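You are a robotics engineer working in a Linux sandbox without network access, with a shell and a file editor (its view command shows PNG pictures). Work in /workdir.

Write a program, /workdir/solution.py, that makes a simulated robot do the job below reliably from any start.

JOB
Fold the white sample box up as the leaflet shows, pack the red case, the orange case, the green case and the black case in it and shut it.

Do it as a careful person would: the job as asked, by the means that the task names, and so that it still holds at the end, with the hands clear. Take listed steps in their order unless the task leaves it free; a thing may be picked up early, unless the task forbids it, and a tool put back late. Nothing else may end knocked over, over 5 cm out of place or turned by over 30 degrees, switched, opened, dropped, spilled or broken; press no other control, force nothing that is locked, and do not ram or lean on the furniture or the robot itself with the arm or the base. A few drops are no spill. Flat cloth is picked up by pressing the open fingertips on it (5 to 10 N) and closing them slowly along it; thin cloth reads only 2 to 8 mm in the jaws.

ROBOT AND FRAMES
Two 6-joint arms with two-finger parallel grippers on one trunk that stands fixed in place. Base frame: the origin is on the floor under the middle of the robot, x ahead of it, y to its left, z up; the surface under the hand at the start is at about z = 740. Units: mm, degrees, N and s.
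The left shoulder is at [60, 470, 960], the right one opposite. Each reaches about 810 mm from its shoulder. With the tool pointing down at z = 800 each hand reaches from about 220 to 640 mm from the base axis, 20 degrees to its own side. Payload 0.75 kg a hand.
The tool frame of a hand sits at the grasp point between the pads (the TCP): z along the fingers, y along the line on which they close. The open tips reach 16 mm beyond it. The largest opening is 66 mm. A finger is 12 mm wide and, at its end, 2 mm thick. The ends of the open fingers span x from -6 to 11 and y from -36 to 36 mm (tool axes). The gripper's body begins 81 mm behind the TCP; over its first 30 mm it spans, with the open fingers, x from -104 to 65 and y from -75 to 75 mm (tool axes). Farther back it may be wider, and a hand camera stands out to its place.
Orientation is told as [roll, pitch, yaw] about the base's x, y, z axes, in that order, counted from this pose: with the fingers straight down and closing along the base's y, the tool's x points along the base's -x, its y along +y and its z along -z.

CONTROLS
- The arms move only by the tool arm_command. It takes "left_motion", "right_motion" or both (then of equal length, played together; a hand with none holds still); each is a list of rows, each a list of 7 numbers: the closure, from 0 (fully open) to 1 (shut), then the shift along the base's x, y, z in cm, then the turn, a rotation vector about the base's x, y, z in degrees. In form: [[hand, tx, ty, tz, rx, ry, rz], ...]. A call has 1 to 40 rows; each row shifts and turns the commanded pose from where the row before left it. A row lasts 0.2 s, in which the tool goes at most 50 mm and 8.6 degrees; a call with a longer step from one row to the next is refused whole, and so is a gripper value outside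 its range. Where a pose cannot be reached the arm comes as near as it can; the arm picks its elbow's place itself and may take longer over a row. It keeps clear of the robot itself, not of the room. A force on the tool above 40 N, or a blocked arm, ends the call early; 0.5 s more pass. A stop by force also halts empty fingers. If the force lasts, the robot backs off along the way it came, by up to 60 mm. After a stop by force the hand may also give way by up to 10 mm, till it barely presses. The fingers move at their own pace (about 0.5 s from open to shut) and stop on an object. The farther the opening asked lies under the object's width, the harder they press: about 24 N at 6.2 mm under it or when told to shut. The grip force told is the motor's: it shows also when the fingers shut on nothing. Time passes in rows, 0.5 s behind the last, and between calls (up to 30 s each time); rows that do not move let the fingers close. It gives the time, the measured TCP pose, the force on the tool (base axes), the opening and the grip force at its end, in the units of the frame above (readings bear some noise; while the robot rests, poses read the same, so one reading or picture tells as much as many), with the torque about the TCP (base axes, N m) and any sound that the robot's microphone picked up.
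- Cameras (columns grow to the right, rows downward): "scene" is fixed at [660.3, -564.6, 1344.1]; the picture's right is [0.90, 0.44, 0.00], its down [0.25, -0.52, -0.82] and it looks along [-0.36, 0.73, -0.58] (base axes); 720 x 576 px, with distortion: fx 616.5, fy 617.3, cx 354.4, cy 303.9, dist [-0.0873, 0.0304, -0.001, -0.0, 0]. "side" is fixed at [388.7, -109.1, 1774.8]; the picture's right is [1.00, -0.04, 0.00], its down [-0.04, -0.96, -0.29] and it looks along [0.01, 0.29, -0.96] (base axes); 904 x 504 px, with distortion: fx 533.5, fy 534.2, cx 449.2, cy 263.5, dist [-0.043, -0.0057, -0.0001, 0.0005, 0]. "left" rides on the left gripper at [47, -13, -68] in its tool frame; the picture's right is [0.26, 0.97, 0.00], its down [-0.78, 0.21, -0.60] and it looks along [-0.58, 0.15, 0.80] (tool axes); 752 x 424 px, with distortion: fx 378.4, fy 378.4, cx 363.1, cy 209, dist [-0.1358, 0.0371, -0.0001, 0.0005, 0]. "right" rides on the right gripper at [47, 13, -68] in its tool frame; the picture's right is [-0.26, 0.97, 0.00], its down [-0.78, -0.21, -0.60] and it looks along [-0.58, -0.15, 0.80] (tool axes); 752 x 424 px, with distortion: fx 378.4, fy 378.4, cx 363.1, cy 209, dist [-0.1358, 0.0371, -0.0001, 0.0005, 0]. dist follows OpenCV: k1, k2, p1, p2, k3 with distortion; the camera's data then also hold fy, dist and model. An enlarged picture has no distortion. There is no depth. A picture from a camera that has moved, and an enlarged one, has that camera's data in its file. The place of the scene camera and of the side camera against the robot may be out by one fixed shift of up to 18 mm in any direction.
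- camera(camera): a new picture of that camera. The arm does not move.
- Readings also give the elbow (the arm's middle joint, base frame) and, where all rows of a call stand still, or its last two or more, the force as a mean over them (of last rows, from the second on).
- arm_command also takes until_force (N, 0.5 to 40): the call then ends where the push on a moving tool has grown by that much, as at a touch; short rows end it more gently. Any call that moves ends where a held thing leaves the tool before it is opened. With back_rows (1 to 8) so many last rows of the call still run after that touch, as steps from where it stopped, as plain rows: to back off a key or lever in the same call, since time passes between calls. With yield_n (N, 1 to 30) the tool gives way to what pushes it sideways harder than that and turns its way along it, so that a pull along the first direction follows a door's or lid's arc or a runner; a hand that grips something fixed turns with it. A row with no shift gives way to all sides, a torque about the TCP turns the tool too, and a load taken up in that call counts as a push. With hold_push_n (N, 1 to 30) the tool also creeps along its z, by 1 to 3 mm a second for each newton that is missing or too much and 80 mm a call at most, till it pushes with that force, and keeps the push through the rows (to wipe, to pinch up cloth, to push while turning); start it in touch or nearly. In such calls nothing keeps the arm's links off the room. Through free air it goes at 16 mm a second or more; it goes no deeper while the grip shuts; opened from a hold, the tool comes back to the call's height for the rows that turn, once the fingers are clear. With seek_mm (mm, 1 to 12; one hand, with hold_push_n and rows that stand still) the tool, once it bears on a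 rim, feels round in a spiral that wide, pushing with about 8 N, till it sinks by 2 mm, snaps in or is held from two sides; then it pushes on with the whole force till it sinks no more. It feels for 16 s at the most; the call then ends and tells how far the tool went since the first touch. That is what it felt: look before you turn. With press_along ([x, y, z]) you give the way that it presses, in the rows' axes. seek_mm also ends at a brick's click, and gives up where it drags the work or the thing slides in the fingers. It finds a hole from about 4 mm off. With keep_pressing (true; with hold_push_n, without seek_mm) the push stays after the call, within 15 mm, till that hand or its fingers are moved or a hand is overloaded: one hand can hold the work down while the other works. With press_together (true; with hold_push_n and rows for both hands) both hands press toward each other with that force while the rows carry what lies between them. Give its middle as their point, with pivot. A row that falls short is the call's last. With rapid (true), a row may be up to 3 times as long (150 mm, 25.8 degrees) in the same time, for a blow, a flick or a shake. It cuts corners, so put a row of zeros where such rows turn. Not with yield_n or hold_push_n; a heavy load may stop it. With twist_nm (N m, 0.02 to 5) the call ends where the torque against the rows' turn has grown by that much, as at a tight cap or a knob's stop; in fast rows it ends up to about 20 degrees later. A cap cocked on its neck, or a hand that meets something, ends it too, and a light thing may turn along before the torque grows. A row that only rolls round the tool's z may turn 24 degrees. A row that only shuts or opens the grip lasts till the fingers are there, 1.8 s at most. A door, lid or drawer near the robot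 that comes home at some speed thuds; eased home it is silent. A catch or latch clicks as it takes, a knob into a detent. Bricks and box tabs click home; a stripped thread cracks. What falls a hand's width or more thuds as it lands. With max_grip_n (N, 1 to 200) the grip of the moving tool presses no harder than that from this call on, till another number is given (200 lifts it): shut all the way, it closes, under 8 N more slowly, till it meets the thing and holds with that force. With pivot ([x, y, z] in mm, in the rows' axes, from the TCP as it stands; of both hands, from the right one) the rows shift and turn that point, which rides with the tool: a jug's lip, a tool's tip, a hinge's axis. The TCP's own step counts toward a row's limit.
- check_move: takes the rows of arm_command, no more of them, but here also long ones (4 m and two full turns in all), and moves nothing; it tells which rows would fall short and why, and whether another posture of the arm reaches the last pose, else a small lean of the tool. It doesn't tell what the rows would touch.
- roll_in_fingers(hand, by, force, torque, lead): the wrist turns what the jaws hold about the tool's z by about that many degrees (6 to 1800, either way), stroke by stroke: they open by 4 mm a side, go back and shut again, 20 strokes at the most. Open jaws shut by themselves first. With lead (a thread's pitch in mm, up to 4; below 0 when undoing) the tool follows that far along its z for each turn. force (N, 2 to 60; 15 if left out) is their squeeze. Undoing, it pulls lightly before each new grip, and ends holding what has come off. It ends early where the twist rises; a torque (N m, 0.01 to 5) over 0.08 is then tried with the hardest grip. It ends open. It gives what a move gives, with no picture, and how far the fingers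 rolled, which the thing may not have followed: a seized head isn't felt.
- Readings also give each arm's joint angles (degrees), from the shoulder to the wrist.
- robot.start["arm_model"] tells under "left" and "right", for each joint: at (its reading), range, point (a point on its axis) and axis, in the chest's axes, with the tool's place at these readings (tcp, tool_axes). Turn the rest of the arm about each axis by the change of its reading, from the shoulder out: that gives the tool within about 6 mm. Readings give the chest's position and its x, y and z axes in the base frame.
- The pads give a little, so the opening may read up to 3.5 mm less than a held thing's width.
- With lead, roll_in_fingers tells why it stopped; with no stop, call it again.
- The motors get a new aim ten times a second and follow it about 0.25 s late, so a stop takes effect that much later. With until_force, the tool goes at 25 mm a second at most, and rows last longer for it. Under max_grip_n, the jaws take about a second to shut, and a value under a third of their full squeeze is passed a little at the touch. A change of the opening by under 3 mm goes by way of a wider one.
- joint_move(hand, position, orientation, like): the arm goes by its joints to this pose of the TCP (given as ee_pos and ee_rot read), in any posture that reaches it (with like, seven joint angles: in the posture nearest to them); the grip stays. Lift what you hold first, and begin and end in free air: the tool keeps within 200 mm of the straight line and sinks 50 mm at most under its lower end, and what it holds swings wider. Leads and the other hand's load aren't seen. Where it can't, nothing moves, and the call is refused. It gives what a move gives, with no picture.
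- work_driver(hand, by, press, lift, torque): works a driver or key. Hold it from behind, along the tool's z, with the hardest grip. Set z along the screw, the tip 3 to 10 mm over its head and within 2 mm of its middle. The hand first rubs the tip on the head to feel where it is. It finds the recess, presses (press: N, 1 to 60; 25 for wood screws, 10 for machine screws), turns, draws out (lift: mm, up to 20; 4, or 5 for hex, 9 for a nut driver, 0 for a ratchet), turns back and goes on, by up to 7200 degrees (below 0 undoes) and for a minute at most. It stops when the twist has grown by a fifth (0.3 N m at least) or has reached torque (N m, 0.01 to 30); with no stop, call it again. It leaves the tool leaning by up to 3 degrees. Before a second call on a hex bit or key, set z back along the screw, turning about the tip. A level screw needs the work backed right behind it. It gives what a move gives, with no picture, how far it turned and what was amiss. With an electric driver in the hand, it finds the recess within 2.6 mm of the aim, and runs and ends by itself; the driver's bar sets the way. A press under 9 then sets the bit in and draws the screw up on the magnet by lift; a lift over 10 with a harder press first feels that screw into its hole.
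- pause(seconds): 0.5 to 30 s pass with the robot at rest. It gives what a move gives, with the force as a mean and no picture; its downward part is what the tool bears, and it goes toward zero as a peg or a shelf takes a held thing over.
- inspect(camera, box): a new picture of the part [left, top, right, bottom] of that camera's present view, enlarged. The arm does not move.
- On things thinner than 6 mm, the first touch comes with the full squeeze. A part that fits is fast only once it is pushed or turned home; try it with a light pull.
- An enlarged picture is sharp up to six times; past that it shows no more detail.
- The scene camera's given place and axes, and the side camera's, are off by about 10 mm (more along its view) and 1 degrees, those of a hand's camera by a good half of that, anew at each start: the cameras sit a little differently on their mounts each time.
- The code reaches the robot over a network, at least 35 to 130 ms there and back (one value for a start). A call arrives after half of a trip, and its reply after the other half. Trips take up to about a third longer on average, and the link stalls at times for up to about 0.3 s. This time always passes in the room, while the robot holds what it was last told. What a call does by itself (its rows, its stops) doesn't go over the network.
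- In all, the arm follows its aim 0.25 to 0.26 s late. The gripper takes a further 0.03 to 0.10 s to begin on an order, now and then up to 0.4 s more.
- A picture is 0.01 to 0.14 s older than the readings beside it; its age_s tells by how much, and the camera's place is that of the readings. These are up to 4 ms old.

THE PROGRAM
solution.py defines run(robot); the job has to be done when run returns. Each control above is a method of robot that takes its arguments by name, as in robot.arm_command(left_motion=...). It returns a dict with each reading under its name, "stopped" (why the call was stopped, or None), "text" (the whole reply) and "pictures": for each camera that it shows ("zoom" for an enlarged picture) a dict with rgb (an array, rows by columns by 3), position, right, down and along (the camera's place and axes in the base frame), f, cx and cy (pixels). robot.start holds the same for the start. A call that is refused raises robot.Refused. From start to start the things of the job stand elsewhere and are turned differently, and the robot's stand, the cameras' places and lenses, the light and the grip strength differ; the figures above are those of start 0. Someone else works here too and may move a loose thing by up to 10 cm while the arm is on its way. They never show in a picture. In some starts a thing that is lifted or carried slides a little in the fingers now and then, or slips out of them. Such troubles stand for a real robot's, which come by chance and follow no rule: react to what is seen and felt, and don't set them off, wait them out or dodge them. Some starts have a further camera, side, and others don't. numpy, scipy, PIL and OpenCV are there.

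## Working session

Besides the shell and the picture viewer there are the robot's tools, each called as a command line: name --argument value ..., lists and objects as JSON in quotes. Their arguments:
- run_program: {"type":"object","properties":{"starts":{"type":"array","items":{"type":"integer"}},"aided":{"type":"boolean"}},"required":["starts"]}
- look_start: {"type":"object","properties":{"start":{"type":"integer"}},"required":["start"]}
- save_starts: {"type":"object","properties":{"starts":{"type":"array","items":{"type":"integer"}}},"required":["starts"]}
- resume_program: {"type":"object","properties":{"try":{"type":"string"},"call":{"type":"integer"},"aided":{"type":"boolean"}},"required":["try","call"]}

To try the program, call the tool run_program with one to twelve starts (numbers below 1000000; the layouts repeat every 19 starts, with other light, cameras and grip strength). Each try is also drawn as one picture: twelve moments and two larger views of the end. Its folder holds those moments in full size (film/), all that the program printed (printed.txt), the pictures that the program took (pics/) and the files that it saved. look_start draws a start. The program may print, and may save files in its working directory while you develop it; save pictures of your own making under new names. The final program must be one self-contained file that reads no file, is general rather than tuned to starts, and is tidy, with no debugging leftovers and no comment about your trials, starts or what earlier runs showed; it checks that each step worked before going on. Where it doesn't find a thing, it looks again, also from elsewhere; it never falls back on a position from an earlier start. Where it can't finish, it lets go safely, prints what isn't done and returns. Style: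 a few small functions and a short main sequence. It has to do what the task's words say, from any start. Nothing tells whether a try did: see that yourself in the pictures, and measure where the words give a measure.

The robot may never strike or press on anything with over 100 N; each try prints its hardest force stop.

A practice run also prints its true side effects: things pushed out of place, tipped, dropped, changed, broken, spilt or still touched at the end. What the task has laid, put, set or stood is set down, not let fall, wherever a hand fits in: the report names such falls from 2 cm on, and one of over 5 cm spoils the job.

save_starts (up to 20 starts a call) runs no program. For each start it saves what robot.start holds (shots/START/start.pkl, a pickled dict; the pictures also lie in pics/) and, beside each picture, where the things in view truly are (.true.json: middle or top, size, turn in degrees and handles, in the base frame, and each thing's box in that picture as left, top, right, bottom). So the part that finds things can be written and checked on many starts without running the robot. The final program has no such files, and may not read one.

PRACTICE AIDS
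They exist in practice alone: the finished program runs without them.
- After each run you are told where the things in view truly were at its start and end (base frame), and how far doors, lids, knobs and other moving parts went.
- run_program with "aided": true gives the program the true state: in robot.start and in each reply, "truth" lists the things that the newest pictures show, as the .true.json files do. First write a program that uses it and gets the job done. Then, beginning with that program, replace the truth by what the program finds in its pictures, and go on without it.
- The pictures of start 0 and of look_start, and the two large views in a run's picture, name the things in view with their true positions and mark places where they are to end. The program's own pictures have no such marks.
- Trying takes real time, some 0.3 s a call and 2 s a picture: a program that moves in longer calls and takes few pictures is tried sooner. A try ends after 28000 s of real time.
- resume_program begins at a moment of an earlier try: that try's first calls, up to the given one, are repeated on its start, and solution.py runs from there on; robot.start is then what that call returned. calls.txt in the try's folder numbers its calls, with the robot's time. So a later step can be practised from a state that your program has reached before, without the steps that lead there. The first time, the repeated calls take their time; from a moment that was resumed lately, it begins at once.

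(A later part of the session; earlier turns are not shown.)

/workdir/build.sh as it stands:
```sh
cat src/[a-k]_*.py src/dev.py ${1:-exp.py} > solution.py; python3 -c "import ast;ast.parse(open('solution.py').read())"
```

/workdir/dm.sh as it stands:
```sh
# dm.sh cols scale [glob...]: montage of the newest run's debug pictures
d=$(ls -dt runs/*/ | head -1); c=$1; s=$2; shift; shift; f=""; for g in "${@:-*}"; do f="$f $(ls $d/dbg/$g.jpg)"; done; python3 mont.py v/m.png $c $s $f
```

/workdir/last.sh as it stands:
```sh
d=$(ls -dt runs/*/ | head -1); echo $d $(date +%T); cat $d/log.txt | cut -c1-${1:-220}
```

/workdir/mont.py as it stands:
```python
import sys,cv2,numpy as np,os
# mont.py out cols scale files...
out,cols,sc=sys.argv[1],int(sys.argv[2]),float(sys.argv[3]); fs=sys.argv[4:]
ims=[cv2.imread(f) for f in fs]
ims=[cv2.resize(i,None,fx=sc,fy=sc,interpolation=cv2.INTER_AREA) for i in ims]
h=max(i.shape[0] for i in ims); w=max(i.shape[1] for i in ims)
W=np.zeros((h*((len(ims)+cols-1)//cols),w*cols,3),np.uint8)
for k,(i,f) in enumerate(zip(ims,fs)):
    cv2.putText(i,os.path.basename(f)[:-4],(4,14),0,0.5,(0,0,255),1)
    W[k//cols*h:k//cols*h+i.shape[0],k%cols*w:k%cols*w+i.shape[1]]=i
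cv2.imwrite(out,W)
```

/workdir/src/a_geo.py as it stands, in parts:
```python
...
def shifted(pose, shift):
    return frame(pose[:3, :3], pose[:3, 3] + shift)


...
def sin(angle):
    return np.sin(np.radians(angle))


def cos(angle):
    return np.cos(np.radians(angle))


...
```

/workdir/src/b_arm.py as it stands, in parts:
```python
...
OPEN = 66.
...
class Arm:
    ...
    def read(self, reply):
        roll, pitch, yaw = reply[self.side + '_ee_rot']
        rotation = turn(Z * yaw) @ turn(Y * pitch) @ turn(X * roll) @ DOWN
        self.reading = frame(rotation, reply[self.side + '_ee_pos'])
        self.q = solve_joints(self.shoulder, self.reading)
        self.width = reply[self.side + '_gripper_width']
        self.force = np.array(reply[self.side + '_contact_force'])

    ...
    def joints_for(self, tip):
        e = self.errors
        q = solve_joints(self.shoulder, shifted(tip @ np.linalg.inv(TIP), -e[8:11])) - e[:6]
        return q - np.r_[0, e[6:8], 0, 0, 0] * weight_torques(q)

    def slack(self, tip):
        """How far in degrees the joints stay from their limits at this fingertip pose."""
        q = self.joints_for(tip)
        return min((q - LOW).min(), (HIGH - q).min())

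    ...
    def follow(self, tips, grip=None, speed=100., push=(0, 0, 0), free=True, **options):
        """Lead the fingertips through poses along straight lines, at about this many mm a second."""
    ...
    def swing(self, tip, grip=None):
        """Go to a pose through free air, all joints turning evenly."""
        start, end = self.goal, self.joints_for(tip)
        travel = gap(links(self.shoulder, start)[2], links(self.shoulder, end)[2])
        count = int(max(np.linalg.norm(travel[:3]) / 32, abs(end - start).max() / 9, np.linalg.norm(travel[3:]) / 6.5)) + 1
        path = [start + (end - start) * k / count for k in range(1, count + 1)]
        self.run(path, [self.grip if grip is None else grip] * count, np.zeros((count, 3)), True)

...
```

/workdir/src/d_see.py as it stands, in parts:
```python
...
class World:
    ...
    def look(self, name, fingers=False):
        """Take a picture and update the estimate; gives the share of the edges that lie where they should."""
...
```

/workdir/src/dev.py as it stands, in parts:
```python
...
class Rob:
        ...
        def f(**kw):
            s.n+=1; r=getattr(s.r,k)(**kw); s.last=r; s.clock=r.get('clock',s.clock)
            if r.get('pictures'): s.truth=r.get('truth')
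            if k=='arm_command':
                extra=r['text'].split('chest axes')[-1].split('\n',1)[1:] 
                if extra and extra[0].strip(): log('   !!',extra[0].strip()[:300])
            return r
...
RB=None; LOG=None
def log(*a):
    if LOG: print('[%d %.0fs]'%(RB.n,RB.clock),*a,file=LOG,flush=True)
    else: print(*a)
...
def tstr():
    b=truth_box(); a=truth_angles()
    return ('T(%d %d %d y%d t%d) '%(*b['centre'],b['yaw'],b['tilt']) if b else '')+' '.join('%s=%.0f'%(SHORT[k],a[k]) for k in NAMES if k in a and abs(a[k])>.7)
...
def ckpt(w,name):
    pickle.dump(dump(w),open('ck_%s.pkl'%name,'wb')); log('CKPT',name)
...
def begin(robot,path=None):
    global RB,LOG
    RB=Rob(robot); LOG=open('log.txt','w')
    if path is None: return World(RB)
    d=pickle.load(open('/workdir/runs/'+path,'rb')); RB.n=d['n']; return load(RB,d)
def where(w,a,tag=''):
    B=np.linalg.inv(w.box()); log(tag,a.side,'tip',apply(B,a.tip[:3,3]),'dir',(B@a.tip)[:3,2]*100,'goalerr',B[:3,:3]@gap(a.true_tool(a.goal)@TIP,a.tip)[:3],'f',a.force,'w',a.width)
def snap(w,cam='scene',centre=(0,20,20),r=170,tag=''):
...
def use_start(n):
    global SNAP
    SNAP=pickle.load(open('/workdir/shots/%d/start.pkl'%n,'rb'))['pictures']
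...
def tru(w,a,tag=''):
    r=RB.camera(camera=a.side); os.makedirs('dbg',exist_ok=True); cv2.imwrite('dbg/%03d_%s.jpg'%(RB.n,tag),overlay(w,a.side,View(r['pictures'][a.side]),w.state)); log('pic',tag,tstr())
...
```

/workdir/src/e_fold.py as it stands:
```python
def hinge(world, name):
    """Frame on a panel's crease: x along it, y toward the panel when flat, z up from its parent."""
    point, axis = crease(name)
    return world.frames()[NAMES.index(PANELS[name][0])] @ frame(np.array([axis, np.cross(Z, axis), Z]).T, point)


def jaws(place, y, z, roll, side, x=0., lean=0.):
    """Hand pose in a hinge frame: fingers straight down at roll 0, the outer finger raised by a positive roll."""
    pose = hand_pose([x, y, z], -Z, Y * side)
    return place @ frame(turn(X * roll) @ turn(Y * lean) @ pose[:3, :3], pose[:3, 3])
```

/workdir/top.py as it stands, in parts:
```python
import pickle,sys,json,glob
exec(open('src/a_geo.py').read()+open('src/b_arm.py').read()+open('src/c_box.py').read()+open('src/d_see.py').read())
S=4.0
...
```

resume_program --try "013_start10" --call 8 --aided true

```text
start 10: the program ran to its end; ended at 33 s after 17 calls; force stops 0; side effects: none; picture: runs/014_start10/film.png
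truly, at the start (base frame, mm): white sample box middle [362.0, 224.0, 741.0], turned 41.0 degrees; case middle [480.0, -24.0, 748.0], turned -53.0 degrees; white sample box inside top [361.0, 225.0, 743.0], turned 41.0 degrees; case middle [525.0, -98.0, 748.0], turned -70.0 degrees; case middle [630.0, -169.0, 748.0], turned 17.0 degrees; case middle [606.0, 70.0, 748.0], turned 88.0 degrees; white sample box right side middle [444.0, 295.0, 741.0], turned to 0.0 degrees (shut 90.0, open 0.0); white sample box right front ear middle [505.0, 225.0, 741.0], turned to -0.0 degrees (shut 90.0, open 0.0); white sample box right back ear middle [385.0, 363.0, 741.0], turned to 0.0 degrees (shut 90.0, open 0.0); white sample box front wall middle [422.0, 155.0, 741.0], turned to -0.0 degrees (shut 90.0, open 0.0); white sample box wall top middle [438.0, 137.0, 741.0], turned to -0.0 degrees (shut 90.0, open 0.0); box leaflet middle [622.0, 428.0, 873.0], turned -49.0 degrees; white sample box back wall middle [303.0, 293.0, 741.0], turned to -0.0 degrees (shut 90.0, open 0.0); white sample box inner wall middle [454.0, 118.0, 741.0], turned to 0.0 degrees (shut 90.0, open 0.0); white sample box right lid wing middle [319.0, 424.0, 741.0], turned to 0.0 degrees (shut 90.0, open 0.0); white sample box left side middle [281.0, 153.0, 741.0], turned to 0.0 degrees (shut 90.0, open 0.0)
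truly, at the end (base frame, mm): white sample box middle [360.0, 223.0, 741.0], turned 41.0 degrees; case middle [480.0, -24.0, 748.0], turned -53.0 degrees; white sample box inside top [358.0, 224.0, 743.0], turned 41.0 degrees; case middle [525.0, -98.0, 748.0], turned -70.0 degrees; case middle [630.0, -169.0, 748.0], turned 17.0 degrees; case middle [606.0, 70.0, 748.0], turned 88.0 degrees; white sample box right side middle [441.0, 294.0, 742.0], turned to 0.1 degrees (shut 90.0, open 0.0); white sample box right front ear middle [502.0, 224.0, 742.0], turned to 0.0 degrees (shut 90.0, open 0.0); white sample box right back ear middle [381.0, 362.0, 742.0], turned to 0.1 degrees (shut 90.0, open 0.0); white sample box front wall middle [419.0, 155.0, 742.0], turned to 0.0 degrees (shut 90.0, open 0.0); white sample box back wall middle [300.0, 291.0, 741.0], turned to 0.0 degrees (shut 90.0, open 0.0); white sample box wall top middle [436.0, 136.0, 742.0], turned to -0.0 degrees (shut 90.0, open 0.0); white sample box inner wall middle [452.0, 118.0, 742.0], turned to -0.0 degrees (shut 90.0, open 0.0); white sample box right lid wing middle [316.0, 422.0, 742.0], turned to 0.0 degrees (shut 90.0, open 0.0); white sample box left side middle [278.0, 152.0, 742.0], turned to 0.0 degrees (shut 90.0, open 0.0); white sample box lid middle [244.0, 356.0, 742.0], turned to -0.0 degrees (shut 90.0, open 0.0)
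truly, parts that move: white sample box right side turns from 90 (shut) to 0 (open) degrees: 0 at the start, 0 to 0.1 on the way, 0.1 at the end; white sample box right front ear turns from 90 (shut) to 0 (open) degrees: -0 at the start, -0 to -0 on the way, 0 at the end; white sample box right back ear turns from 90 (shut) to 0 (open) degrees: 0 at the start, 0 to 0.1 on the way, 0.1 at the end; white sample box front wall turns from 90 (shut) to 0 (open) degrees: -0 at the start, -0 to -0 on the way, 0 at the end; white sample box wall top turns from 90 (shut) to 0 (open) degrees: -0 at the start, -0 to -0 on the way, -0 at the end; white sample box back wall turns from 90 (shut) to 0 (open) degrees: -0 at the start, -0 to -0 on the way, 0 at the end; white sample box inner wall turns from 90 (shut) to 0 (open) degrees: 0 at the start, 0 to 0 on the way, -0 at the end; white sample box right lid wing turns from 90 (shut) to 0 (open) degrees: 0 at the start, 0 to 0 on the way, 0 at the end
```

```bash
cd /workdir && sh last.sh; bash dm.sh 3 0.5
```

```text
runs/014_start10/ 17:27:49
[10 17s] look left 0.93/167 [363.9 222.7  40.9]  | T(362 224 741 y41 t0) 
[15 22s] above left tip [99.4  0.   6.9] dir [ -7.1   0.2 -99.7] goalerr [-1.9  0.  -1.1] f [ 0.2  0.6 -8.8] w 65.9
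[16 23s] down left tip [99.1 -1.1  0.7] dir [ -6.9   0.3 -99.8] goalerr [-2.2 -1.2  0.7] f [-11.3   5.   14.9] w 65.8
[17 23s] pic down T(362 224 741 y41 t0) 
[18 25s] closed left tip [103.1  -0.9   0.1] dir [ -6.4  -0.  -99.8] goalerr [ 2.4 -0.9  0.7] f [-9.   7.6 14.2] w 56.7
[19 25s] pic closed T(362 224 741 y41 t0) 
[20 27s] rolled left tip [99.9 -0.5  9.9] dir [ 29.1  -0.  -95.7] goalerr [ 1.  -0.5 -0.3] f [10.5 -5.1 -2.9] w 56.3
[21 27s] pic rolled T(361 223 741 y41 t0) 
[22 31s] rolled left tip [89.2 -0.1 19.6] dir [ 70.4   0.6 -71. ] goalerr [-0.1 -0.1 -0.9] f [ 1.4  2.1 10.8] w 47.2
[23 31s] pic rolled T(361 223 741 y41 t0) 
[25 33s] pic off T(360 223 741 y41 t0) 
[25 33s] CKPT a
```

View /workdir/v/m.png

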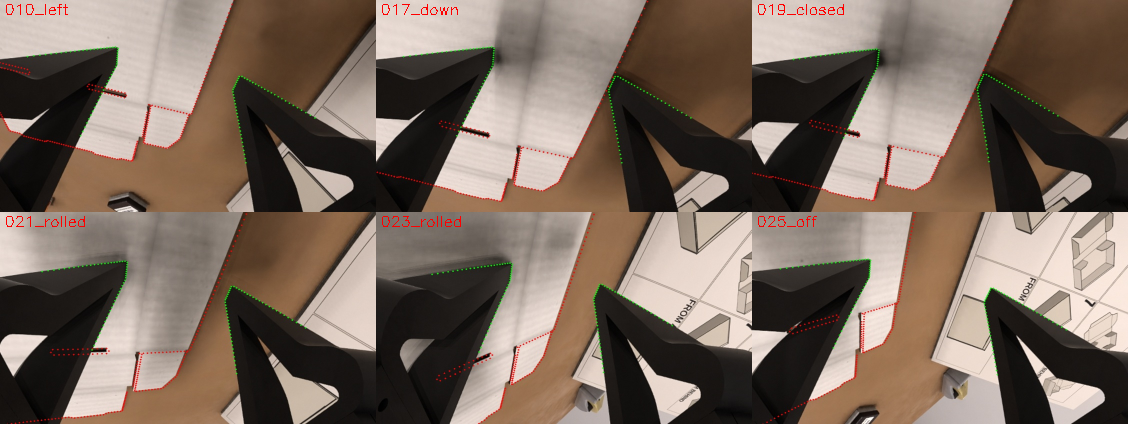

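```bash
cd /workdir && cat > exp.py <<'EOF'
def best_side(a,f):
    return max((1,-1),key=lambda s:min(a.slack(T) for T in f(s))-.1*abs(a.joints_for(f(s)[0])[5]))
def scoop(w,a,name,r,top=45,F=6,N=8,x=0,r0=-2):
    H=hinge(w,name); d=OPEN-r-5
    def poses(s):
        out=[jaws(H,OPEN/2-d,z,r0,s,x) for z in (50,8,0)]; ws=[OPEN]*3
        for ro in np.linspace(r0,top,8):
            ph=ro+np.degrees(np.arcsin(d/r*sin(ro))); wd=np.hypot(d+r*cos(ph),r*sin(ph))
            out.append(jaws(H,wd/2*cos(ro)-d+2,1.5+wd/2*sin(ro),ro,s,x)); ws.append(wd-10)
        return out,ws
    s=best_side(a,lambda s:poses(s)[0]); P,W=poses(s)
    a.swing(P[0],OPEN); w.look(a.side); H=hinge(w,name); P,W=poses(s)
    a.follow([P[1]]); where(w,a,'above')
    a.follow([P[2],P[2]],speed=30,push=[0*Z,-N*Z]); where(w,a,'down')
    a.follow([P[3],P[3],P[3]],[W[3]]*3,speed=30,push=-N*Z,max_grip_n=F); where(w,a,'closed'); tru(w,a,'closed'); log(RB.last['left_gripper_force'])
    a.follow(P[4:7],W[4:7],speed=60,push=-N*Z); where(w,a,'rolled'); tru(w,a,'rolled')
    a.follow(P[7:],W[7:],speed=60,push=-N*Z); where(w,a,'rolled'); tru(w,a,'rolled')
    T=P[-1]; a.follow([T,shifted(T,Z*15),shifted(T,Z*50)],[OPEN]*3,speed=80,free=False); tru(w,a,'off')
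def main(robot):
    w=begin(robot,'013_start10/ck_cal.pkl'); use_start(10); L,R=w.arms['left'],w.arms['right']
    scoop(w,L,'side+',42.8)
    ckpt(w,'a')
EOF
sh build.sh
```

```text
(no output)
```

resume_program --try "013_start10" --call 8 --aided true

```text
start 10: the program ran to its end; ended at 26 s after 6 calls; force stops 0; side effects: sample box is still touched; sample box right side is still touched; picture: runs/015_start10/film.png
truly, at the start (base frame, mm): white sample box middle [362.0, 224.0, 741.0], turned 41.0 degrees; case middle [480.0, -24.0, 748.0], turned -53.0 degrees; white sample box inside top [361.0, 225.0, 743.0], turned 41.0 degrees; case middle [525.0, -98.0, 748.0], turned -70.0 degrees; case middle [630.0, -169.0, 748.0], turned 17.0 degrees; case middle [606.0, 70.0, 748.0], turned 88.0 degrees; white sample box right side middle [444.0, 295.0, 741.0], turned to 0.0 degrees (shut 90.0, open 0.0); white sample box right front ear middle [505.0, 225.0, 741.0], turned to -0.0 degrees (shut 90.0, open 0.0); white sample box right back ear middle [385.0, 363.0, 741.0], turned to 0.0 degrees (shut 90.0, open 0.0); white sample box front wall middle [422.0, 155.0, 741.0], turned to -0.0 degrees (shut 90.0, open 0.0); white sample box wall top middle [438.0, 137.0, 741.0], turned to -0.0 degrees (shut 90.0, open 0.0); box leaflet middle [622.0, 428.0, 873.0], turned -49.0 degrees; white sample box back wall middle [303.0, 293.0, 741.0], turned to -0.0 degrees (shut 90.0, open 0.0); white sample box inner wall middle [454.0, 118.0, 741.0], turned to 0.0 degrees (shut 90.0, open 0.0); white sample box right lid wing middle [319.0, 424.0, 741.0], turned to 0.0 degrees (shut 90.0, open 0.0); white sample box left side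 middle [281.0, 153.0, 741.0], turned to 0.0 degrees (shut 90.0, open 0.0)
truly, at the end (base frame, mm): white sample box middle [364.0, 225.0, 741.0], turned 41.0 degrees; case middle [480.0, -24.0, 748.0], turned -53.0 degrees; white sample box inside top [363.0, 226.0, 743.0], turned 41.0 degrees; case middle [525.0, -98.0, 748.0], turned -70.0 degrees; case middle [630.0, -169.0, 748.0], turned 17.0 degrees; case middle [606.0, 70.0, 748.0], turned 88.0 degrees; white sample box right side middle [445.0, 296.0, 742.0], turned to 0.2 degrees (shut 90.0, open 0.0); white sample box right front ear middle [506.0, 226.0, 742.0], turned to 0.0 degrees (shut 90.0, open 0.0); white sample box right back ear middle [386.0, 364.0, 742.0], turned to 0.1 degrees (shut 90.0, open 0.0); white sample box front wall middle [423.0, 156.0, 742.0], turned to 0.0 degrees (shut 90.0, open 0.0); white sample box back wall middle [304.0, 293.0, 741.0], turned to 0.1 degrees (shut 90.0, open 0.0); white sample box wall top middle [440.0, 137.0, 742.0], turned to -0.0 degrees (shut 90.0, open 0.0); white sample box inner wall middle [456.0, 119.0, 742.0], turned to -0.0 degrees (shut 90.0, open 0.0); white sample box right lid wing middle [320.0, 424.0, 742.0], turned to 0.0 degrees (shut 90.0, open 0.0); white sample box lid middle [248.0, 358.0, 742.0], turned to -0.0 degrees (shut 90.0, open 0.0); white sample box left side middle [282.0, 154.0, 742.0], turned to 0.0 degrees (shut 90.0, open 0.0)
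truly, parts that move: white sample box right side turns from 90 (shut) to 0 (open) degrees: 0 at the start, 0 to 0.2 on the way, 0.2 at the end; white sample box right front ear turns from 90 (shut) to 0 (open) degrees: -0 at the start, -0 to -0 on the way, 0 at the end; white sample box right back ear turns from 90 (shut) to 0 (open) degrees: 0 at the start, 0 to 0.1 on the way, 0.1 at the end; white sample box front wall turns from 90 (shut) to 0 (open) degrees: -0 at the start, -0 to -0 on the way, 0 at the end; white sample box wall top turns from 90 (shut) to 0 (open) degrees: -0 at the start, -0 to -0 on the way, -0 at the end; white sample box back wall turns from 90 (shut) to 0 (open) degrees: -0 at the start, -0 to 0.1 on the way, 0.1 at the end; white sample box inner wall turns from 90 (shut) to 0 (open) degrees: 0 at the start, 0 to 0 on the way, -0 at the end; white sample box right lid wing turns from 90 (shut) to 0 (open) degrees: 0 at the start, 0 to 0 on the way, 0 at the end
```

```bash
cd /workdir && sh last.sh; bash dm.sh 3 0.45
```

```text
runs/015_start10/ 17:29:36
[10 17s] look left 0.91/161 [363.9 222.7  40.9]  | T(362 224 741 y41 t0) 
[11 18s] above left tip [103.8   0.1   9.5] dir [  -2.8   -0.3 -100. ] goalerr [2.5 0.1 1.5] f [ 2.1 -1.7  4.4] w 65.9
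[12 20s] down left tip [102.2   1.6  -0. ] dir [ -3.5   0.2 -99.9] goalerr [ 0.9  1.6 -0. ] f [ 4.1 -0.7 16. ] w 65.9
[13 26s] closed left tip [100.7   1.1  -0.1] dir [ -4.    0.2 -99.9] goalerr [-0.   1.1 -0.6] f [-2.3  1.5 15.1] w 59.7
[14 26s] pic closed T(364 225 741 y41 t0) 
[14 26s] Traceback (most recent call last):
  File "solution.py", line 654, in run
    try: main(robot)
         ~~~~^^^^^^^
  File "solution.py", line 702, in main
    scoop(w,L,'side+',42.8)
    ~~~~~^^^^^^^^^^^^^^^^^^
  File "solution.py", line 696, in scoop
    a.follow([P[3],P[3],P[3]],[W[3]]*3,speed=30,push=-N*Z,max_grip_n=F); where(w,a,'closed'); tru(w,a,'closed'); log(RB.last['left_gripper_force'])
                                                                                                                     ~~~~~~~^^^^^^^^^^^^^^^^^^^^^^
KeyError: 'left_gripper_force'
```

View /workdir/v/m.png

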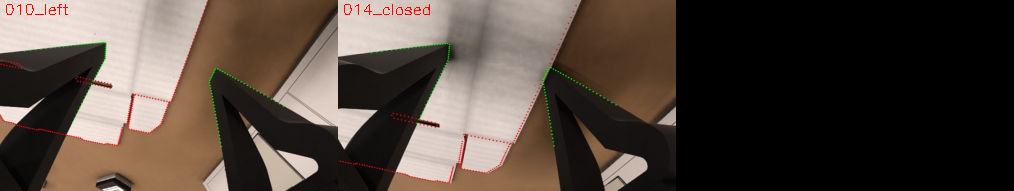

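```bash
cd /workdir && python3 - <<'EOF'
s=open('exp.py').read()
s=s.replace("; log(RB.last['left_gripper_force'])","").replace("[P[3],P[3],P[3]],[W[3]]*3","[P[3]],W[3]")
open('exp.py','w').write(s)
s=open('src/b_arm.py').read()
s=s.replace("""        self.force = np""","""        self.squeeze = reply[self.side + '_gripper_force']
        self.force = np""")
open('src/b_arm.py','w').write(s)
s=open('src/dev.py').read()
s=s.replace("'w',a.width)","'w',a.width,a.squeeze)")
open('src/dev.py','w').write(s)
EOF
sh build.sh
```

```text
(no output)
```

resume_program --try "013_start10" --call 8 --aided true

```text
start 10: the program ran to its end; ended at 34 s after 12 calls; force stops 0; side effects: none; picture: runs/016_start10/film.png
truly, at the start (base frame, mm): white sample box middle [362.0, 224.0, 741.0], turned 41.0 degrees; case middle [480.0, -24.0, 748.0], turned -53.0 degrees; white sample box inside top [361.0, 225.0, 743.0], turned 41.0 degrees; case middle [525.0, -98.0, 748.0], turned -70.0 degrees; case middle [630.0, -169.0, 748.0], turned 17.0 degrees; case middle [606.0, 70.0, 748.0], turned 88.0 degrees; white sample box right side middle [444.0, 295.0, 741.0], turned to 0.0 degrees (shut 90.0, open 0.0); white sample box right front ear middle [505.0, 225.0, 741.0], turned to -0.0 degrees (shut 90.0, open 0.0); white sample box right back ear middle [385.0, 363.0, 741.0], turned to 0.0 degrees (shut 90.0, open 0.0); white sample box front wall middle [422.0, 155.0, 741.0], turned to -0.0 degrees (shut 90.0, open 0.0); white sample box wall top middle [438.0, 137.0, 741.0], turned to -0.0 degrees (shut 90.0, open 0.0); box leaflet middle [622.0, 428.0, 873.0], turned -49.0 degrees; white sample box back wall middle [303.0, 293.0, 741.0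], turned to -0.0 degrees (shut 90.0, open 0.0); white sample box inner wall middle [454.0, 118.0, 741.0], turned to 0.0 degrees (shut 90.0, open 0.0); white sample box right lid wing middle [319.0, 424.0, 741.0], turned to 0.0 degrees (shut 90.0, open 0.0); white sample box left side middle [281.0, 153.0, 741.0], turned to 0.0 degrees (shut 90.0, open 0.0)
truly, at the end (base frame, mm): white sample box middle [367.0, 223.0, 741.0], turned 41.0 degrees; case middle [480.0, -24.0, 748.0], turned -53.0 degrees; white sample box inside top [366.0, 225.0, 743.0], turned 41.0 degrees; case middle [525.0, -98.0, 748.0], turned -70.0 degrees; case middle [630.0, -169.0, 748.0], turned 17.0 degrees; case middle [606.0, 70.0, 748.0], turned 88.0 degrees; white sample box right side middle [449.0, 295.0, 742.0], turned to 0.1 degrees (shut 90.0, open 0.0); white sample box right front ear middle [510.0, 225.0, 742.0], turned to 0.0 degrees (shut 90.0, open 0.0); white sample box front wall middle [427.0, 155.0, 742.0], turned to 0.0 degrees (shut 90.0, open 0.0); white sample box back wall middle [307.0, 292.0, 742.0], turned to 0.0 degrees (shut 90.0, open 0.0); white sample box wall top middle [444.0, 137.0, 742.0], turned to -0.0 degrees (shut 90.0, open 0.0); white sample box inner wall middle [460.0, 118.0, 742.0], turned to -0.0 degrees (shut 90.0, open 0.0); white sample box right lid wing middle [323.0, 423.0, 742.0], turned to 0.0 degrees (shut 90.0, open 0.0); white sample box left side middle [286.0, 152.0, 742.0], turned to 0.0 degrees (shut 90.0, open 0.0); white sample box lid middle [251.0, 356.0, 742.0], turned to -0.0 degrees (shut 90.0, open 0.0); white sample box left back ear middle [227.0, 220.0, 742.0], turned to 0.1 degrees (shut 90.0, open 0.0)
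truly, parts that move: white sample box right side turns from 90 (shut) to 0 (open) degrees: 0 at the start, 0 to 0.1 on the way, 0.1 at the end; white sample box right front ear turns from 90 (shut) to 0 (open) degrees: -0 at the start, -0 to -0 on the way, 0 at the end; white sample box right back ear turns from 90 (shut) to 0 (open) degrees: 0 at the start, 0 to 0.1 on the way, 0.1 at the end; white sample box front wall turns from 90 (shut) to 0 (open) degrees: -0 at the start, -0 to -0 on the way, 0 at the end; white sample box wall top turns from 90 (shut) to 0 (open) degrees: -0 at the start, -0 to -0 on the way, -0 at the end; white sample box back wall turns from 90 (shut) to 0 (open) degrees: -0 at the start, -0 to 0.1 on the way, 0 at the end; white sample box inner wall turns from 90 (shut) to 0 (open) degrees: 0 at the start, 0 to 0 on the way, -0 at the end; white sample box right lid wing turns from 90 (shut) to 0 (open) degrees: 0 at the start, 0 to 0 on the way, 0 at the end
```

```bash
cd /workdir && sh last.sh; bash dm.sh 3 0.45
```

```text
runs/016_start10/ 17:31:01
[10 17s] look left 0.91/161 [364.  222.7  40.9]  | T(362 224 741 y41 t0) 
[11 18s] above left tip [104.   -0.3   9.4] dir [  -2.8   -0.3 -100. ] goalerr [ 2.7 -0.3  1.4] f [ 3.1 -1.2  4.7] w 65.9 0.1
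[12 20s] down left tip [102.4   2.2  -0.5] dir [ -4.    0.4 -99.9] goalerr [ 1.1  2.2 -0.5] f [ 0.5 -0.7 15. ] w 65.9 0.1
[13 26s] closed left tip [100.5   1.6  -0.3] dir [ -4.2   0.2 -99.9] goalerr [-0.3  1.6 -0.7] f [ 1.9 -2.1 16.5] w 59.9 8.2
[14 26s] pic closed T(364 224 741 y41 t0) 
[15 29s] rolled left tip [98.8 -0.9  9.9] dir [ 31.7   0.3 -94.8] goalerr [ 0.1 -0.9 -0.9] f [ 9.3 -5.6 -3.1] w 51.3 0.2
[16 29s] pic rolled T(368 223 741 y41 t0) 
[17 32s] rolled left tip [89.3 -0.3 18.1] dir [ 70.8   0.9 -70.6] goalerr [-0.  -0.3 -2.3] f [-5.3  8.9 11. ] w 43.9 0.0
[18 32s] pic rolled T(368 224 741 y41 t0) 
[20 34s] pic off T(367 223 741 y41 t0) 
[20 34s] CKPT a
```

View /workdir/v/m.png

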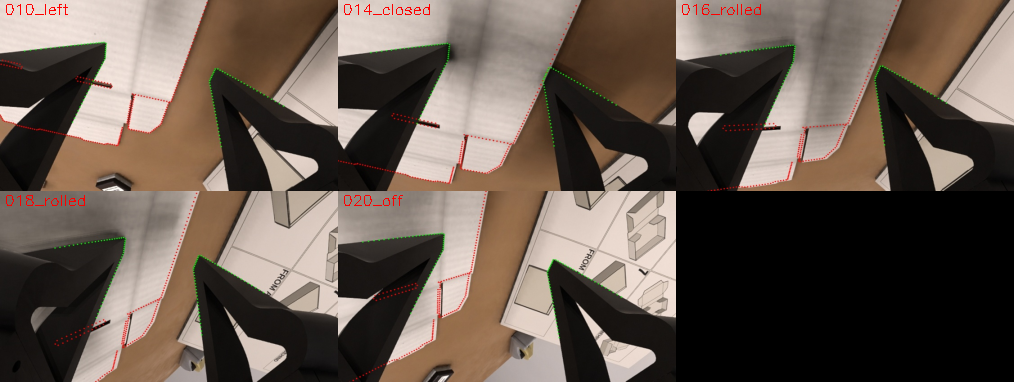

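```bash
cd /workdir && cat > exp.py <<'EOF'
def zoom(a,box,tag):
    z=RB.inspect(camera=a.side,box=box)['pictures']['zoom']; os.makedirs('dbg',exist_ok=True); cv2.imwrite('dbg/%03d_z%s.jpg'%(RB.n,tag),z['rgb'][...,::-1]); log('snap',tag,tstr())
def best_side(a,f):
    return max((1,-1),key=lambda s:min(a.slack(T) for T in f(s))-.1*abs(a.joints_for(f(s)[0])[5]))
def scoop(w,a,name,r,top=45,F=6,N=8,x=0,r0=-2):
    H=hinge(w,name); d=OPEN-r-5
    def at(ro,s):
        ph=ro+np.degrees(np.arcsin(d/r*sin(ro))); wd=np.hypot(d+r*cos(ph),r*sin(ph))
        return jaws(H,wd/2*cos(ro)-d+2,1.5+wd/2*sin(ro),ro,s,x)
    s=best_side(a,lambda s:[at(0,s),at(top,s)]); P=[jaws(H,OPEN/2-d,z,r0,s,x) for z in (50,8,0)]
    a.swing(P[0],OPEN)
    a.follow([P[1]]); where(w,a,'above')
    a.follow([P[2],P[2]],speed=30,push=[0*Z,-N*Z]); where(w,a,'down')
    for ro,g in ((-2,55),(-1.3,51),(0,51),(2,51),(6,51)):
        a.follow([at(ro,s)],g,speed=10,push=-N*Z); where(w,a,'closed'); zoom(a,[400,100,560,220],'c')
def main(robot):
    w=begin(robot,'013_start10/ck_cal.pkl'); use_start(10); L,R=w.arms['left'],w.arms['right']
    scoop(w,L,'side+',42.8)
    ckpt(w,'a')
EOF
sh build.sh
```

```text
(no output)
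```

resume_program --try "013_start10" --call 8 --aided true

```text
start 10: the program ran to its end; ended at 27 s after 13 calls; force stops 0; side effects: sample box is still touched; picture: runs/017_start10/film.png
truly, at the start (base frame, mm): white sample box middle [362.0, 224.0, 741.0], turned 41.0 degrees; case middle [480.0, -24.0, 748.0], turned -53.0 degrees; white sample box inside top [361.0, 225.0, 743.0], turned 41.0 degrees; case middle [525.0, -98.0, 748.0], turned -70.0 degrees; case middle [630.0, -169.0, 748.0], turned 17.0 degrees; case middle [606.0, 70.0, 748.0], turned 88.0 degrees; white sample box right side middle [444.0, 295.0, 741.0], turned to 0.0 degrees (shut 90.0, open 0.0); white sample box right front ear middle [505.0, 225.0, 741.0], turned to -0.0 degrees (shut 90.0, open 0.0); white sample box right back ear middle [385.0, 363.0, 741.0], turned to 0.0 degrees (shut 90.0, open 0.0); white sample box front wall middle [422.0, 155.0, 741.0], turned to -0.0 degrees (shut 90.0, open 0.0); white sample box wall top middle [438.0, 137.0, 741.0], turned to -0.0 degrees (shut 90.0, open 0.0); box leaflet middle [622.0, 428.0, 873.0], turned -49.0 degrees; white sample box back wall middle [303.0, 293.0, 741.0], turned to -0.0 degrees (shut 90.0, open 0.0); white sample box inner wall middle [454.0, 118.0, 741.0], turned to 0.0 degrees (shut 90.0, open 0.0); white sample box right lid wing middle [319.0, 424.0, 741.0], turned to 0.0 degrees (shut 90.0, open 0.0); white sample box left side middle [281.0, 153.0, 741.0], turned to 0.0 degrees (shut 90.0, open 0.0)
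truly, at the end (base frame, mm): white sample box middle [361.0, 223.0, 741.0], turned 41.0 degrees; case middle [480.0, -24.0, 748.0], turned -53.0 degrees; white sample box inside top [360.0, 224.0, 743.0], turned 41.0 degrees; case middle [525.0, -98.0, 748.0], turned -70.0 degrees; case middle [630.0, -169.0, 748.0], turned 17.0 degrees; case middle [606.0, 70.0, 748.0], turned 88.0 degrees; white sample box right side middle [443.0, 293.0, 742.0], turned to 1.3 degrees (shut 90.0, open 0.0); white sample box right front ear middle [503.0, 222.0, 742.0], turned to 0.0 degrees (shut 90.0, open 0.0); white sample box right back ear middle [384.0, 361.0, 742.0], turned to 0.1 degrees (shut 90.0, open 0.0); white sample box front wall middle [420.0, 154.0, 742.0], turned to 0.1 degrees (shut 90.0, open 0.0); white sample box back wall middle [302.0, 291.0, 741.0], turned to 0.0 degrees (shut 90.0, open 0.0); white sample box wall top middle [436.0, 135.0, 742.0], turned to -0.0 degrees (shut 90.0, open 0.0); white sample box inner wall middle [452.0, 116.0, 742.0], turned to -0.0 degrees (shut 90.0, open 0.0); white sample box right lid wing middle [319.0, 422.0, 742.0], turned to 0.0 degrees (shut 90.0, open 0.0); white sample box lid middle [246.0, 356.0, 742.0], turned to -0.0 degrees (shut 90.0, open 0.0); white sample box left side middle [279.0, 152.0, 742.0], turned to 0.0 degrees (shut 90.0, open 0.0)
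truly, parts that move: white sample box right side turns from 90 (shut) to 0 (open) degrees: 0 at the start, 0 to 3.6 on the way, 1.3 at the end; white sample box right front ear turns from 90 (shut) to 0 (open) degrees: -0 at the start, -0 to -0 on the way, 0 at the end; white sample box right back ear turns from 90 (shut) to 0 (open) degrees: 0 at the start, 0 to 0.1 on the way, 0.1 at the end; white sample box front wall turns from 90 (shut) to 0 (open) degrees: -0 at the start, -0 to 0.1 on the way, 0.1 at the end; white sample box wall top turns from 90 (shut) to 0 (open) degrees: -0 at the start, -0 to -0 on the way, -0 at the end; white sample box back wall turns from 90 (shut) to 0 (open) degrees: -0 at the start, -0 to 0.1 on the way, 0 at the end; white sample box inner wall turns from 90 (shut) to 0 (open) degrees: 0 at the start, 0 to 0 on the way, -0 at the end; white sample box right lid wing turns from 90 (shut) to 0 (open) degrees: 0 at the start, 0 to 0 on the way, 0 at the end
```

```bash
cd /workdir && sh last.sh; bash dm.sh 3 0.5
```

```text
runs/017_start10/ 17:32:47
[10 18s] above left tip [104.1  -0.6   9.7] dir [  -3.    0. -100.] goalerr [ 2.8 -0.6  1.8] f [ 2.7 -0.8  4.3] w 65.9 0.0
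[11 19s] down left tip [103.7   0.2  -0.1] dir [  -3.1   -0.3 -100. ] goalerr [ 2.4  0.2 -0.1] f [ 4.9 -0.6 11.4] w 65.9 0.2
[12 20s] closed left tip [102.2   0.1   0.2] dir [ -3.5  -0.3 -99.9] goalerr [ 1.4  0.1 -0.3] f [ 4.  -1.  13.6] w 57.1 7.2
[13 20s] snap c T(364 225 741 y41 t0) 
[14 22s] closed left tip [101.5  -0.1   0.8] dir [  -1.1    0.6 -100. ] goalerr [ 0.7 -0.1  0. ] f [13.5 -3.2 -3. ] w 52.2 2.6
[15 22s] snap c T(361 223 741 y41 t0) s+=2
[16 23s] closed left tip [100.9  -0.3   1.3] dir [   0.8    0.2 -100. ] goalerr [ 0.1 -0.3 -0.2] f [12.5 -5.2 -1.1] w 51.9 2.5
[17 23s] snap c T(361 223 741 y41 t0) s+=4
[18 25s] closed left tip [100.3  -0.3   2.4] dir [  4.    0.3 -99.9] goalerr [-0.4 -0.3 -0.2] f [12.4 -5.1 -2.4] w 51.4 0.1
[19 25s] snap c T(361 223 741 y41 t0) s+=1
[20 27s] closed left tip [100.2   0.    4.2] dir [ 11.    0.1 -99.4] goalerr [-0.3  0.  -0.5] f [13.5 -6.3 -2.9] w 51.1 0.0
[21 27s] snap c T(361 223 741 y41 t0) s+=1
[21 27s] CKPT a
```

View /workdir/v/m.png

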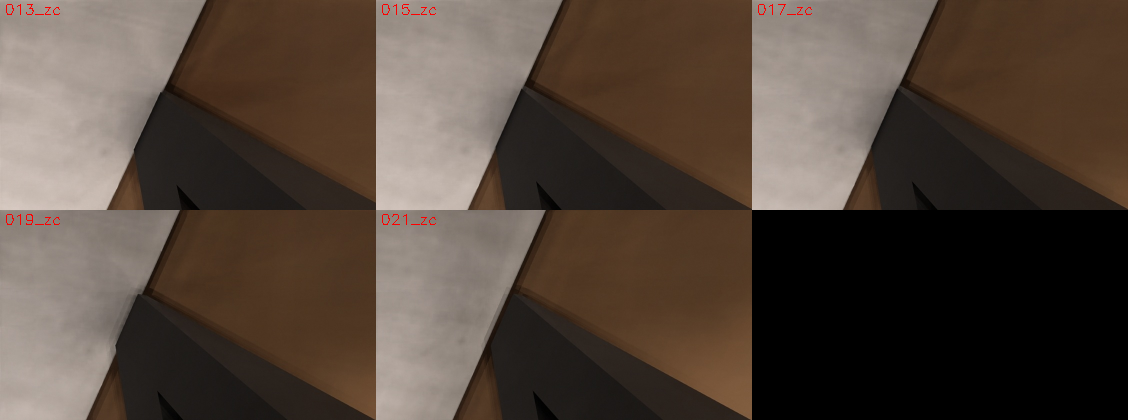

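```bash
cd /workdir && python3 - <<'EOF'
s=open('exp.py').read()
s=s.replace("N=8","N=17").replace("((-2,55),(-1.3,51),(0,51),(2,51),(6,51))","((-2,55),(-1,51),(2,51),(8,47),(16,47),(25,43),(35,39),(45,35))").replace("speed=10,push=-N*Z); where(w,a,'closed'); zoom(a,[400,100,560,220],'c')","speed=40,push=-N*Z,**({'max_grip_n':8} if ro==-1 else {})); where(w,a,'closed'); zoom(a,[360,60,600,240],'c')")
open('exp.py','w').write(s)
EOF
sh build.sh
```

```text
(no output)
```

resume_program --try "013_start10" --call 8 --aided true

```text
start 10: the program ran to its end; ended at 38 s after 19 calls; force stops 0; side effects: sample box is still touched; picture: runs/018_start10/film.png
truly, at the start (base frame, mm): white sample box middle [362.0, 224.0, 741.0], turned 41.0 degrees; case middle [480.0, -24.0, 748.0], turned -53.0 degrees; white sample box inside top [361.0, 225.0, 743.0], turned 41.0 degrees; case middle [525.0, -98.0, 748.0], turned -70.0 degrees; case middle [630.0, -169.0, 748.0], turned 17.0 degrees; case middle [606.0, 70.0, 748.0], turned 88.0 degrees; white sample box right side middle [444.0, 295.0, 741.0], turned to 0.0 degrees (shut 90.0, open 0.0); white sample box right front ear middle [505.0, 225.0, 741.0], turned to -0.0 degrees (shut 90.0, open 0.0); white sample box right back ear middle [385.0, 363.0, 741.0], turned to 0.0 degrees (shut 90.0, open 0.0); white sample box front wall middle [422.0, 155.0, 741.0], turned to -0.0 degrees (shut 90.0, open 0.0); white sample box wall top middle [438.0, 137.0, 741.0], turned to -0.0 degrees (shut 90.0, open 0.0); box leaflet middle [622.0, 428.0, 873.0], turned -49.0 degrees; white sample box back wall middle [303.0, 293.0, 741.0], turned to -0.0 degrees (shut 90.0, open 0.0);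 white sample box inner wall middle [454.0, 118.0, 741.0], turned to 0.0 degrees (shut 90.0, open 0.0); white sample box right lid wing middle [319.0, 424.0, 741.0], turned to 0.0 degrees (shut 90.0, open 0.0); white sample box left side middle [281.0, 153.0, 741.0], turned to 0.0 degrees (shut 90.0, open 0.0)
truly, at the end (base frame, mm): white sample box middle [367.0, 227.0, 741.0], turned 41.0 degrees; case middle [480.0, -24.0, 748.0], turned -53.0 degrees; white sample box inside top [366.0, 228.0, 743.0], turned 41.0 degrees; case middle [525.0, -98.0, 748.0], turned -70.0 degrees; case middle [630.0, -169.0, 748.0], turned 17.0 degrees; case middle [606.0, 70.0, 748.0], turned 88.0 degrees; white sample box right side middle [448.0, 298.0, 743.0], turned to 3.3 degrees (shut 90.0, open 0.0); white sample box right back ear middle [389.0, 366.0, 743.0], turned to 0.2 degrees (shut 90.0, open 0.0); white sample box right front ear middle [510.0, 229.0, 743.0], turned to 0.0 degrees (shut 90.0, open 0.0); white sample box front wall middle [427.0, 159.0, 742.0], turned to 0.0 degrees (shut 90.0, open 0.0); white sample box back wall middle [307.0, 295.0, 741.0], turned to 0.1 degrees (shut 90.0, open 0.0); white sample box wall top middle [444.0, 140.0, 742.0], turned to -0.0 degrees (shut 90.0, open 0.0); white sample box inner wall middle [460.0, 122.0, 742.0], turned to -0.0 degrees (shut 90.0, open 0.0); white sample box left side middle [286.0, 155.0, 742.0], turned to 0.0 degrees (shut 90.0, open 0.0); white sample box right lid wing middle [322.0, 426.0, 742.0], turned to 0.0 degrees (shut 90.0, open 0.0); white sample box lid middle [251.0, 359.0, 742.0], turned to -0.0 degrees (shut 90.0, open 0.0)
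truly, parts that move: white sample box right side turns from 90 (shut) to 0 (open) degrees: 0 at the start, 0 to 15.4 on the way, 3.3 at the end; white sample box right front ear turns from 90 (shut) to 0 (open) degrees: -0 at the start, -0 to -0 on the way, 0 at the end; white sample box right back ear turns from 90 (shut) to 0 (open) degrees: 0 at the start, 0 to 0.2 on the way, 0.2 at the end; white sample box front wall turns from 90 (shut) to 0 (open) degrees: -0 at the start, -0 to 0.1 on the way, 0 at the end; white sample box wall top turns from 90 (shut) to 0 (open) degrees: -0 at the start, -0 to -0 on the way, -0 at the end; white sample box back wall turns from 90 (shut) to 0 (open) degrees: -0 at the start, -0 to 0.1 on the way, 0.1 at the end; white sample box inner wall turns from 90 (shut) to 0 (open) degrees: 0 at the start, 0 to 0 on the way, -0 at the end; white sample box right lid wing turns from 90 (shut) to 0 (open) degrees: 0 at the start, 0 to 0 on the way, 0 at the end
```

```bash
cd /workdir && sh last.sh; bash dm.sh 4 0.35
```

```text
runs/018_start10/ 17:34:50
[10 18s] above left tip [103.7  -0.4   9.3] dir [  -2.8   -0.3 -100. ] goalerr [ 2.4 -0.4  1.3] f [ 3.4 -1.7  5. ] w 65.9 0.1
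[11 19s] down left tip [102.    1.9  -0.4] dir [ -4.2   0.4 -99.9] goalerr [ 0.7  1.9 -0.4] f [ 0.3 -0.8 18.5] w 65.9 0.0
[12 25s] closed left tip [100.9   2.1  -0.3] dir [ -4.2   0.4 -99.9] goalerr [ 0.1  2.1 -0.7] f [ 3.4 -1.  20.4] w 59.3 14.2
[13 25s] snap c T(364 225 741 y41 t0) 
[14 26s] closed left tip [100.8   2.1   0.5] dir [  -1.1    0.9 -100. ] goalerr [ 0.   2.1 -0.4] f [12.4 -3.1  4.2] w 59.3 8.6
[15 26s] snap c T(364 225 741 y41 t0) s+=3
[16 28s] closed left tip [100.7   2.    2.5] dir [  4.    0.8 -99.9] goalerr [-0.1  2.  -0.1] f [11.1 -4.4  5.3] w 59.7 8.2
[17 28s] snap c T(364 225 741 y41 t0) s+=7
[18 29s] closed left tip [100.4   2.    5.3] dir [ 14.   1. -99.] goalerr [ 0.   2.  -0.4] f [10.9 -3.1  6. ] w 58.9 6.8
[19 29s] snap c T(364 225 741 y41 t0) s+=15
[20 32s] closed left tip [95.2  1.5  7.9] dir [ 27.2   0.8 -96.2] goalerr [-3.9  1.5 -1.9] f [ 1.5 -2.1  2.7] w 46.6 0.1
[21 32s] snap c T(366 225 741 y41 t0) s+=3
[22 33s] closed left tip [93.3  1.6 10.6] dir [ 41.4   0.8 -91. ] goalerr [-3.5  1.6 -3.2] f [-3.1  1.9 17.3] w 42.8 0.1
[23 33s] snap c T(367 226 741 y41 t0) s+=3
[24 36s] closed left tip [90.5  1.6 13. ] dir [ 55.9   1.4 -82.9] goalerr [-2.9  1.6 -4.7] f [ 2.8 -1.3 13.6] w 38.8 0.1
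[25 36s] snap c T(367 226 741 y41 t0) s+=3
[26 38s] closed left tip [86.5  2.7 14.1] dir [ 69.8   1.7 -71.6] goalerr [-2.8  2.7 -6.4] f [-2.   6.3 15. ] w 34.1 0.1
[27 38s] snap c T(367 227 741 y41 t0) s+=3
[27 38s] CKPT a
```

View /workdir/v/m.png

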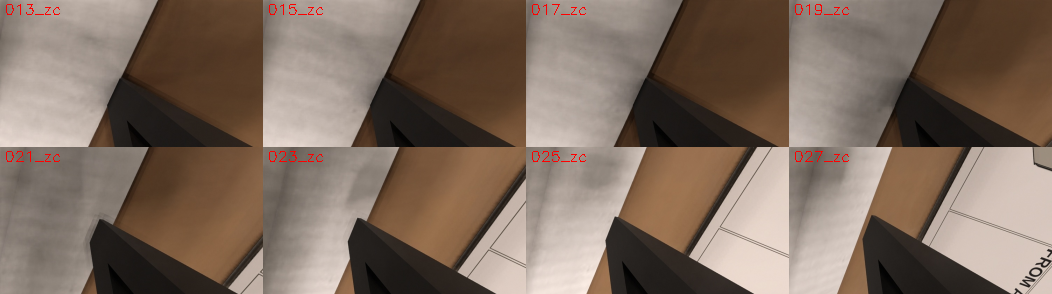

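```bash
cd /workdir && python3 - <<'EOF'
s=open('exp.py').read()
s=s.replace("N=17","N=22").replace("'max_grip_n':8","'max_grip_n':16").replace("((-2,55),(-1,51),(2,51),(8,47),(16,47),(25,43),(35,39),(45,35))","((-2,55),(-1,51),(8,51),(16,51),(25,47),(35,47),(45,43))")
open('exp.py','w').write(s)
EOF
sh build.sh
```

```text
(no output)
```

resume_program --try "013_start10" --call 8 --aided true

```text
start 10: the program ran to its end; ended at 36 s after 17 calls; force stops 0; side effects: sample box is still touched; picture: runs/019_start10/film.png
truly, at the start (base frame, mm): white sample box middle [362.0, 224.0, 741.0], turned 41.0 degrees; case middle [480.0, -24.0, 748.0], turned -53.0 degrees; white sample box inside top [361.0, 225.0, 743.0], turned 41.0 degrees; case middle [525.0, -98.0, 748.0], turned -70.0 degrees; case middle [630.0, -169.0, 748.0], turned 17.0 degrees; case middle [606.0, 70.0, 748.0], turned 88.0 degrees; white sample box right side middle [444.0, 295.0, 741.0], turned to 0.0 degrees (shut 90.0, open 0.0); white sample box right front ear middle [505.0, 225.0, 741.0], turned to -0.0 degrees (shut 90.0, open 0.0); white sample box right back ear middle [385.0, 363.0, 741.0], turned to 0.0 degrees (shut 90.0, open 0.0); white sample box front wall middle [422.0, 155.0, 741.0], turned to -0.0 degrees (shut 90.0, open 0.0); white sample box wall top middle [438.0, 137.0, 741.0], turned to -0.0 degrees (shut 90.0, open 0.0); box leaflet middle [622.0, 428.0, 873.0], turned -49.0 degrees; white sample box back wall middle [303.0, 293.0, 741.0], turned to -0.0 degrees (shut 90.0, open 0.0); white sample box inner wall middle [454.0, 118.0, 741.0], turned to 0.0 degrees (shut 90.0, open 0.0); white sample box right lid wing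 middle [319.0, 424.0, 741.0], turned to 0.0 degrees (shut 90.0, open 0.0); white sample box left side middle [281.0, 153.0, 741.0], turned to 0.0 degrees (shut 90.0, open 0.0)
truly, at the end (base frame, mm): white sample box middle [363.0, 223.0, 741.0], turned 41.0 degrees; case middle [480.0, -24.0, 748.0], turned -53.0 degrees; white sample box inside top [362.0, 225.0, 743.0], turned 41.0 degrees; case middle [525.0, -98.0, 748.0], turned -70.0 degrees; case middle [630.0, -169.0, 748.0], turned 17.0 degrees; case middle [606.0, 70.0, 748.0], turned 88.0 degrees; white sample box right side middle [445.0, 295.0, 742.0], turned to 1.8 degrees (shut 90.0, open 0.0); white sample box right back ear middle [385.0, 362.0, 742.0], turned to 0.3 degrees (shut 90.0, open 0.0); white sample box right front ear middle [506.0, 225.0, 742.0], turned to 0.0 degrees (shut 90.0, open 0.0); white sample box front wall middle [423.0, 155.0, 742.0], turned to 0.2 degrees (shut 90.0, open 0.0); white sample box back wall middle [303.0, 292.0, 741.0], turned to 0.1 degrees (shut 90.0, open 0.0); white sample box wall top middle [439.0, 136.0, 742.0], turned to -0.0 degrees (shut 90.0, open 0.0); white sample box inner wall middle [455.0, 118.0, 742.0], turned to -0.0 degrees (shut 90.0, open 0.0); white sample box right lid wing middle [319.0, 423.0, 742.0], turned to 0.0 degrees (shut 90.0, open 0.0); white sample box left side middle [282.0, 152.0, 742.0], turned to 0.0 degrees (shut 90.0, open 0.0); white sample box lid middle [247.0, 356.0, 742.0], turned to -0.0 degrees (shut 90.0, open 0.0)
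truly, parts that move: white sample box right side turns from 90 (shut) to 0 (open) degrees: 0 at the start, 0 to 14.3 on the way, 1.8 at the end; white sample box right front ear turns from 90 (shut) to 0 (open) degrees: -0 at the start, -0 to -0 on the way, 0 at the end; white sample box right back ear turns from 90 (shut) to 0 (open) degrees: 0 at the start, 0 to 0.3 on the way, 0.3 at the end; white sample box front wall turns from 90 (shut) to 0 (open) degrees: -0 at the start, -0 to 0.2 on the way, 0.2 at the end; white sample box wall top turns from 90 (shut) to 0 (open) degrees: -0 at the start, -0 to -0 on the way, -0 at the end; white sample box back wall turns from 90 (shut) to 0 (open) degrees: -0 at the start, -0 to 0.2 on the way, 0.1 at the end; white sample box inner wall turns from 90 (shut) to 0 (open) degrees: 0 at the start, 0 to 0 on the way, -0 at the end; white sample box right lid wing turns from 90 (shut) to 0 (open) degrees: 0 at the start, 0 to 0 on the way, 0 at the end
```

```bash
cd /workdir && sh last.sh; bash dm.sh 4 0.35
```

```text
runs/019_start10/ 17:36:51
[10 18s] above left tip [103.7  -0.4   9.3] dir [  -2.8   -0.3 -100. ] goalerr [ 2.4 -0.4  1.3] f [ 3.4 -1.7  5. ] w 65.9 0.1
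[11 20s] down left tip [102.1   1.8  -0.4] dir [ -4.    0.4 -99.9] goalerr [ 0.8  1.8 -0.4] f [-6.1  2.6 23. ] w 65.9 0.0
[12 25s] closed left tip [100.7   2.   -0.3] dir [ -4.2   0.4 -99.9] goalerr [-0.1  2.  -0.7] f [ 1.4 -0.6 24.9] w 60.0 14.6
[13 25s] snap c T(364 225 741 y41 t0) 
[14 27s] closed left tip [101.2   2.1   0.6] dir [  -0.8    0.6 -100. ] goalerr [ 0.4  2.1 -0.3] f [12.6 -3.1  6.9] w 55.1 9.5
[15 27s] snap c T(363 224 741 y41 t0) s+=3
[16 29s] closed left tip [100.7   2.3   5. ] dir [ 13.9   0.3 -99. ] goalerr [ 0.3  2.3 -0.7] f [13.8 -4.4  6.6] w 54.8 7.7
[17 29s] snap c T(363 224 741 y41 t0) s+=14
[18 30s] closed left tip [98.6  2.2  8.3] dir [ 27.    1.1 -96.3] goalerr [-0.5  2.2 -1.5] f [ 7.5 -2.1  6.6] w 51.1 0.2
[19 30s] snap c T(363 224 741 y41 t0) s+=2
[20 32s] closed left tip [94.2  2.2 11. ] dir [ 41.4   1.1 -91. ] goalerr [-2.6  2.2 -2.8] f [-1.6  3.1 21.2] w 46.0 0.1
[21 32s] snap c T(363 223 741 y41 t0) s+=2
[22 34s] closed left tip [91.8  2.1 14.5] dir [ 56.    1.2 -82.8] goalerr [-1.6  2.1 -3.2] f [ 1.4 -0.5 22.5] w 45.6 0.0
[23 34s] snap c T(363 223 741 y41 t0) s+=2
[24 36s] closed left tip [87.7  2.3 16.5] dir [ 69.3   1.2 -72.1] goalerr [-1.5  2.3 -3.9] f [-0.2  6.6 21.4] w 40.8 0.1
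[25 36s] snap c T(363 223 741 y41 t0) s+=2
[25 36s] CKPT a
```

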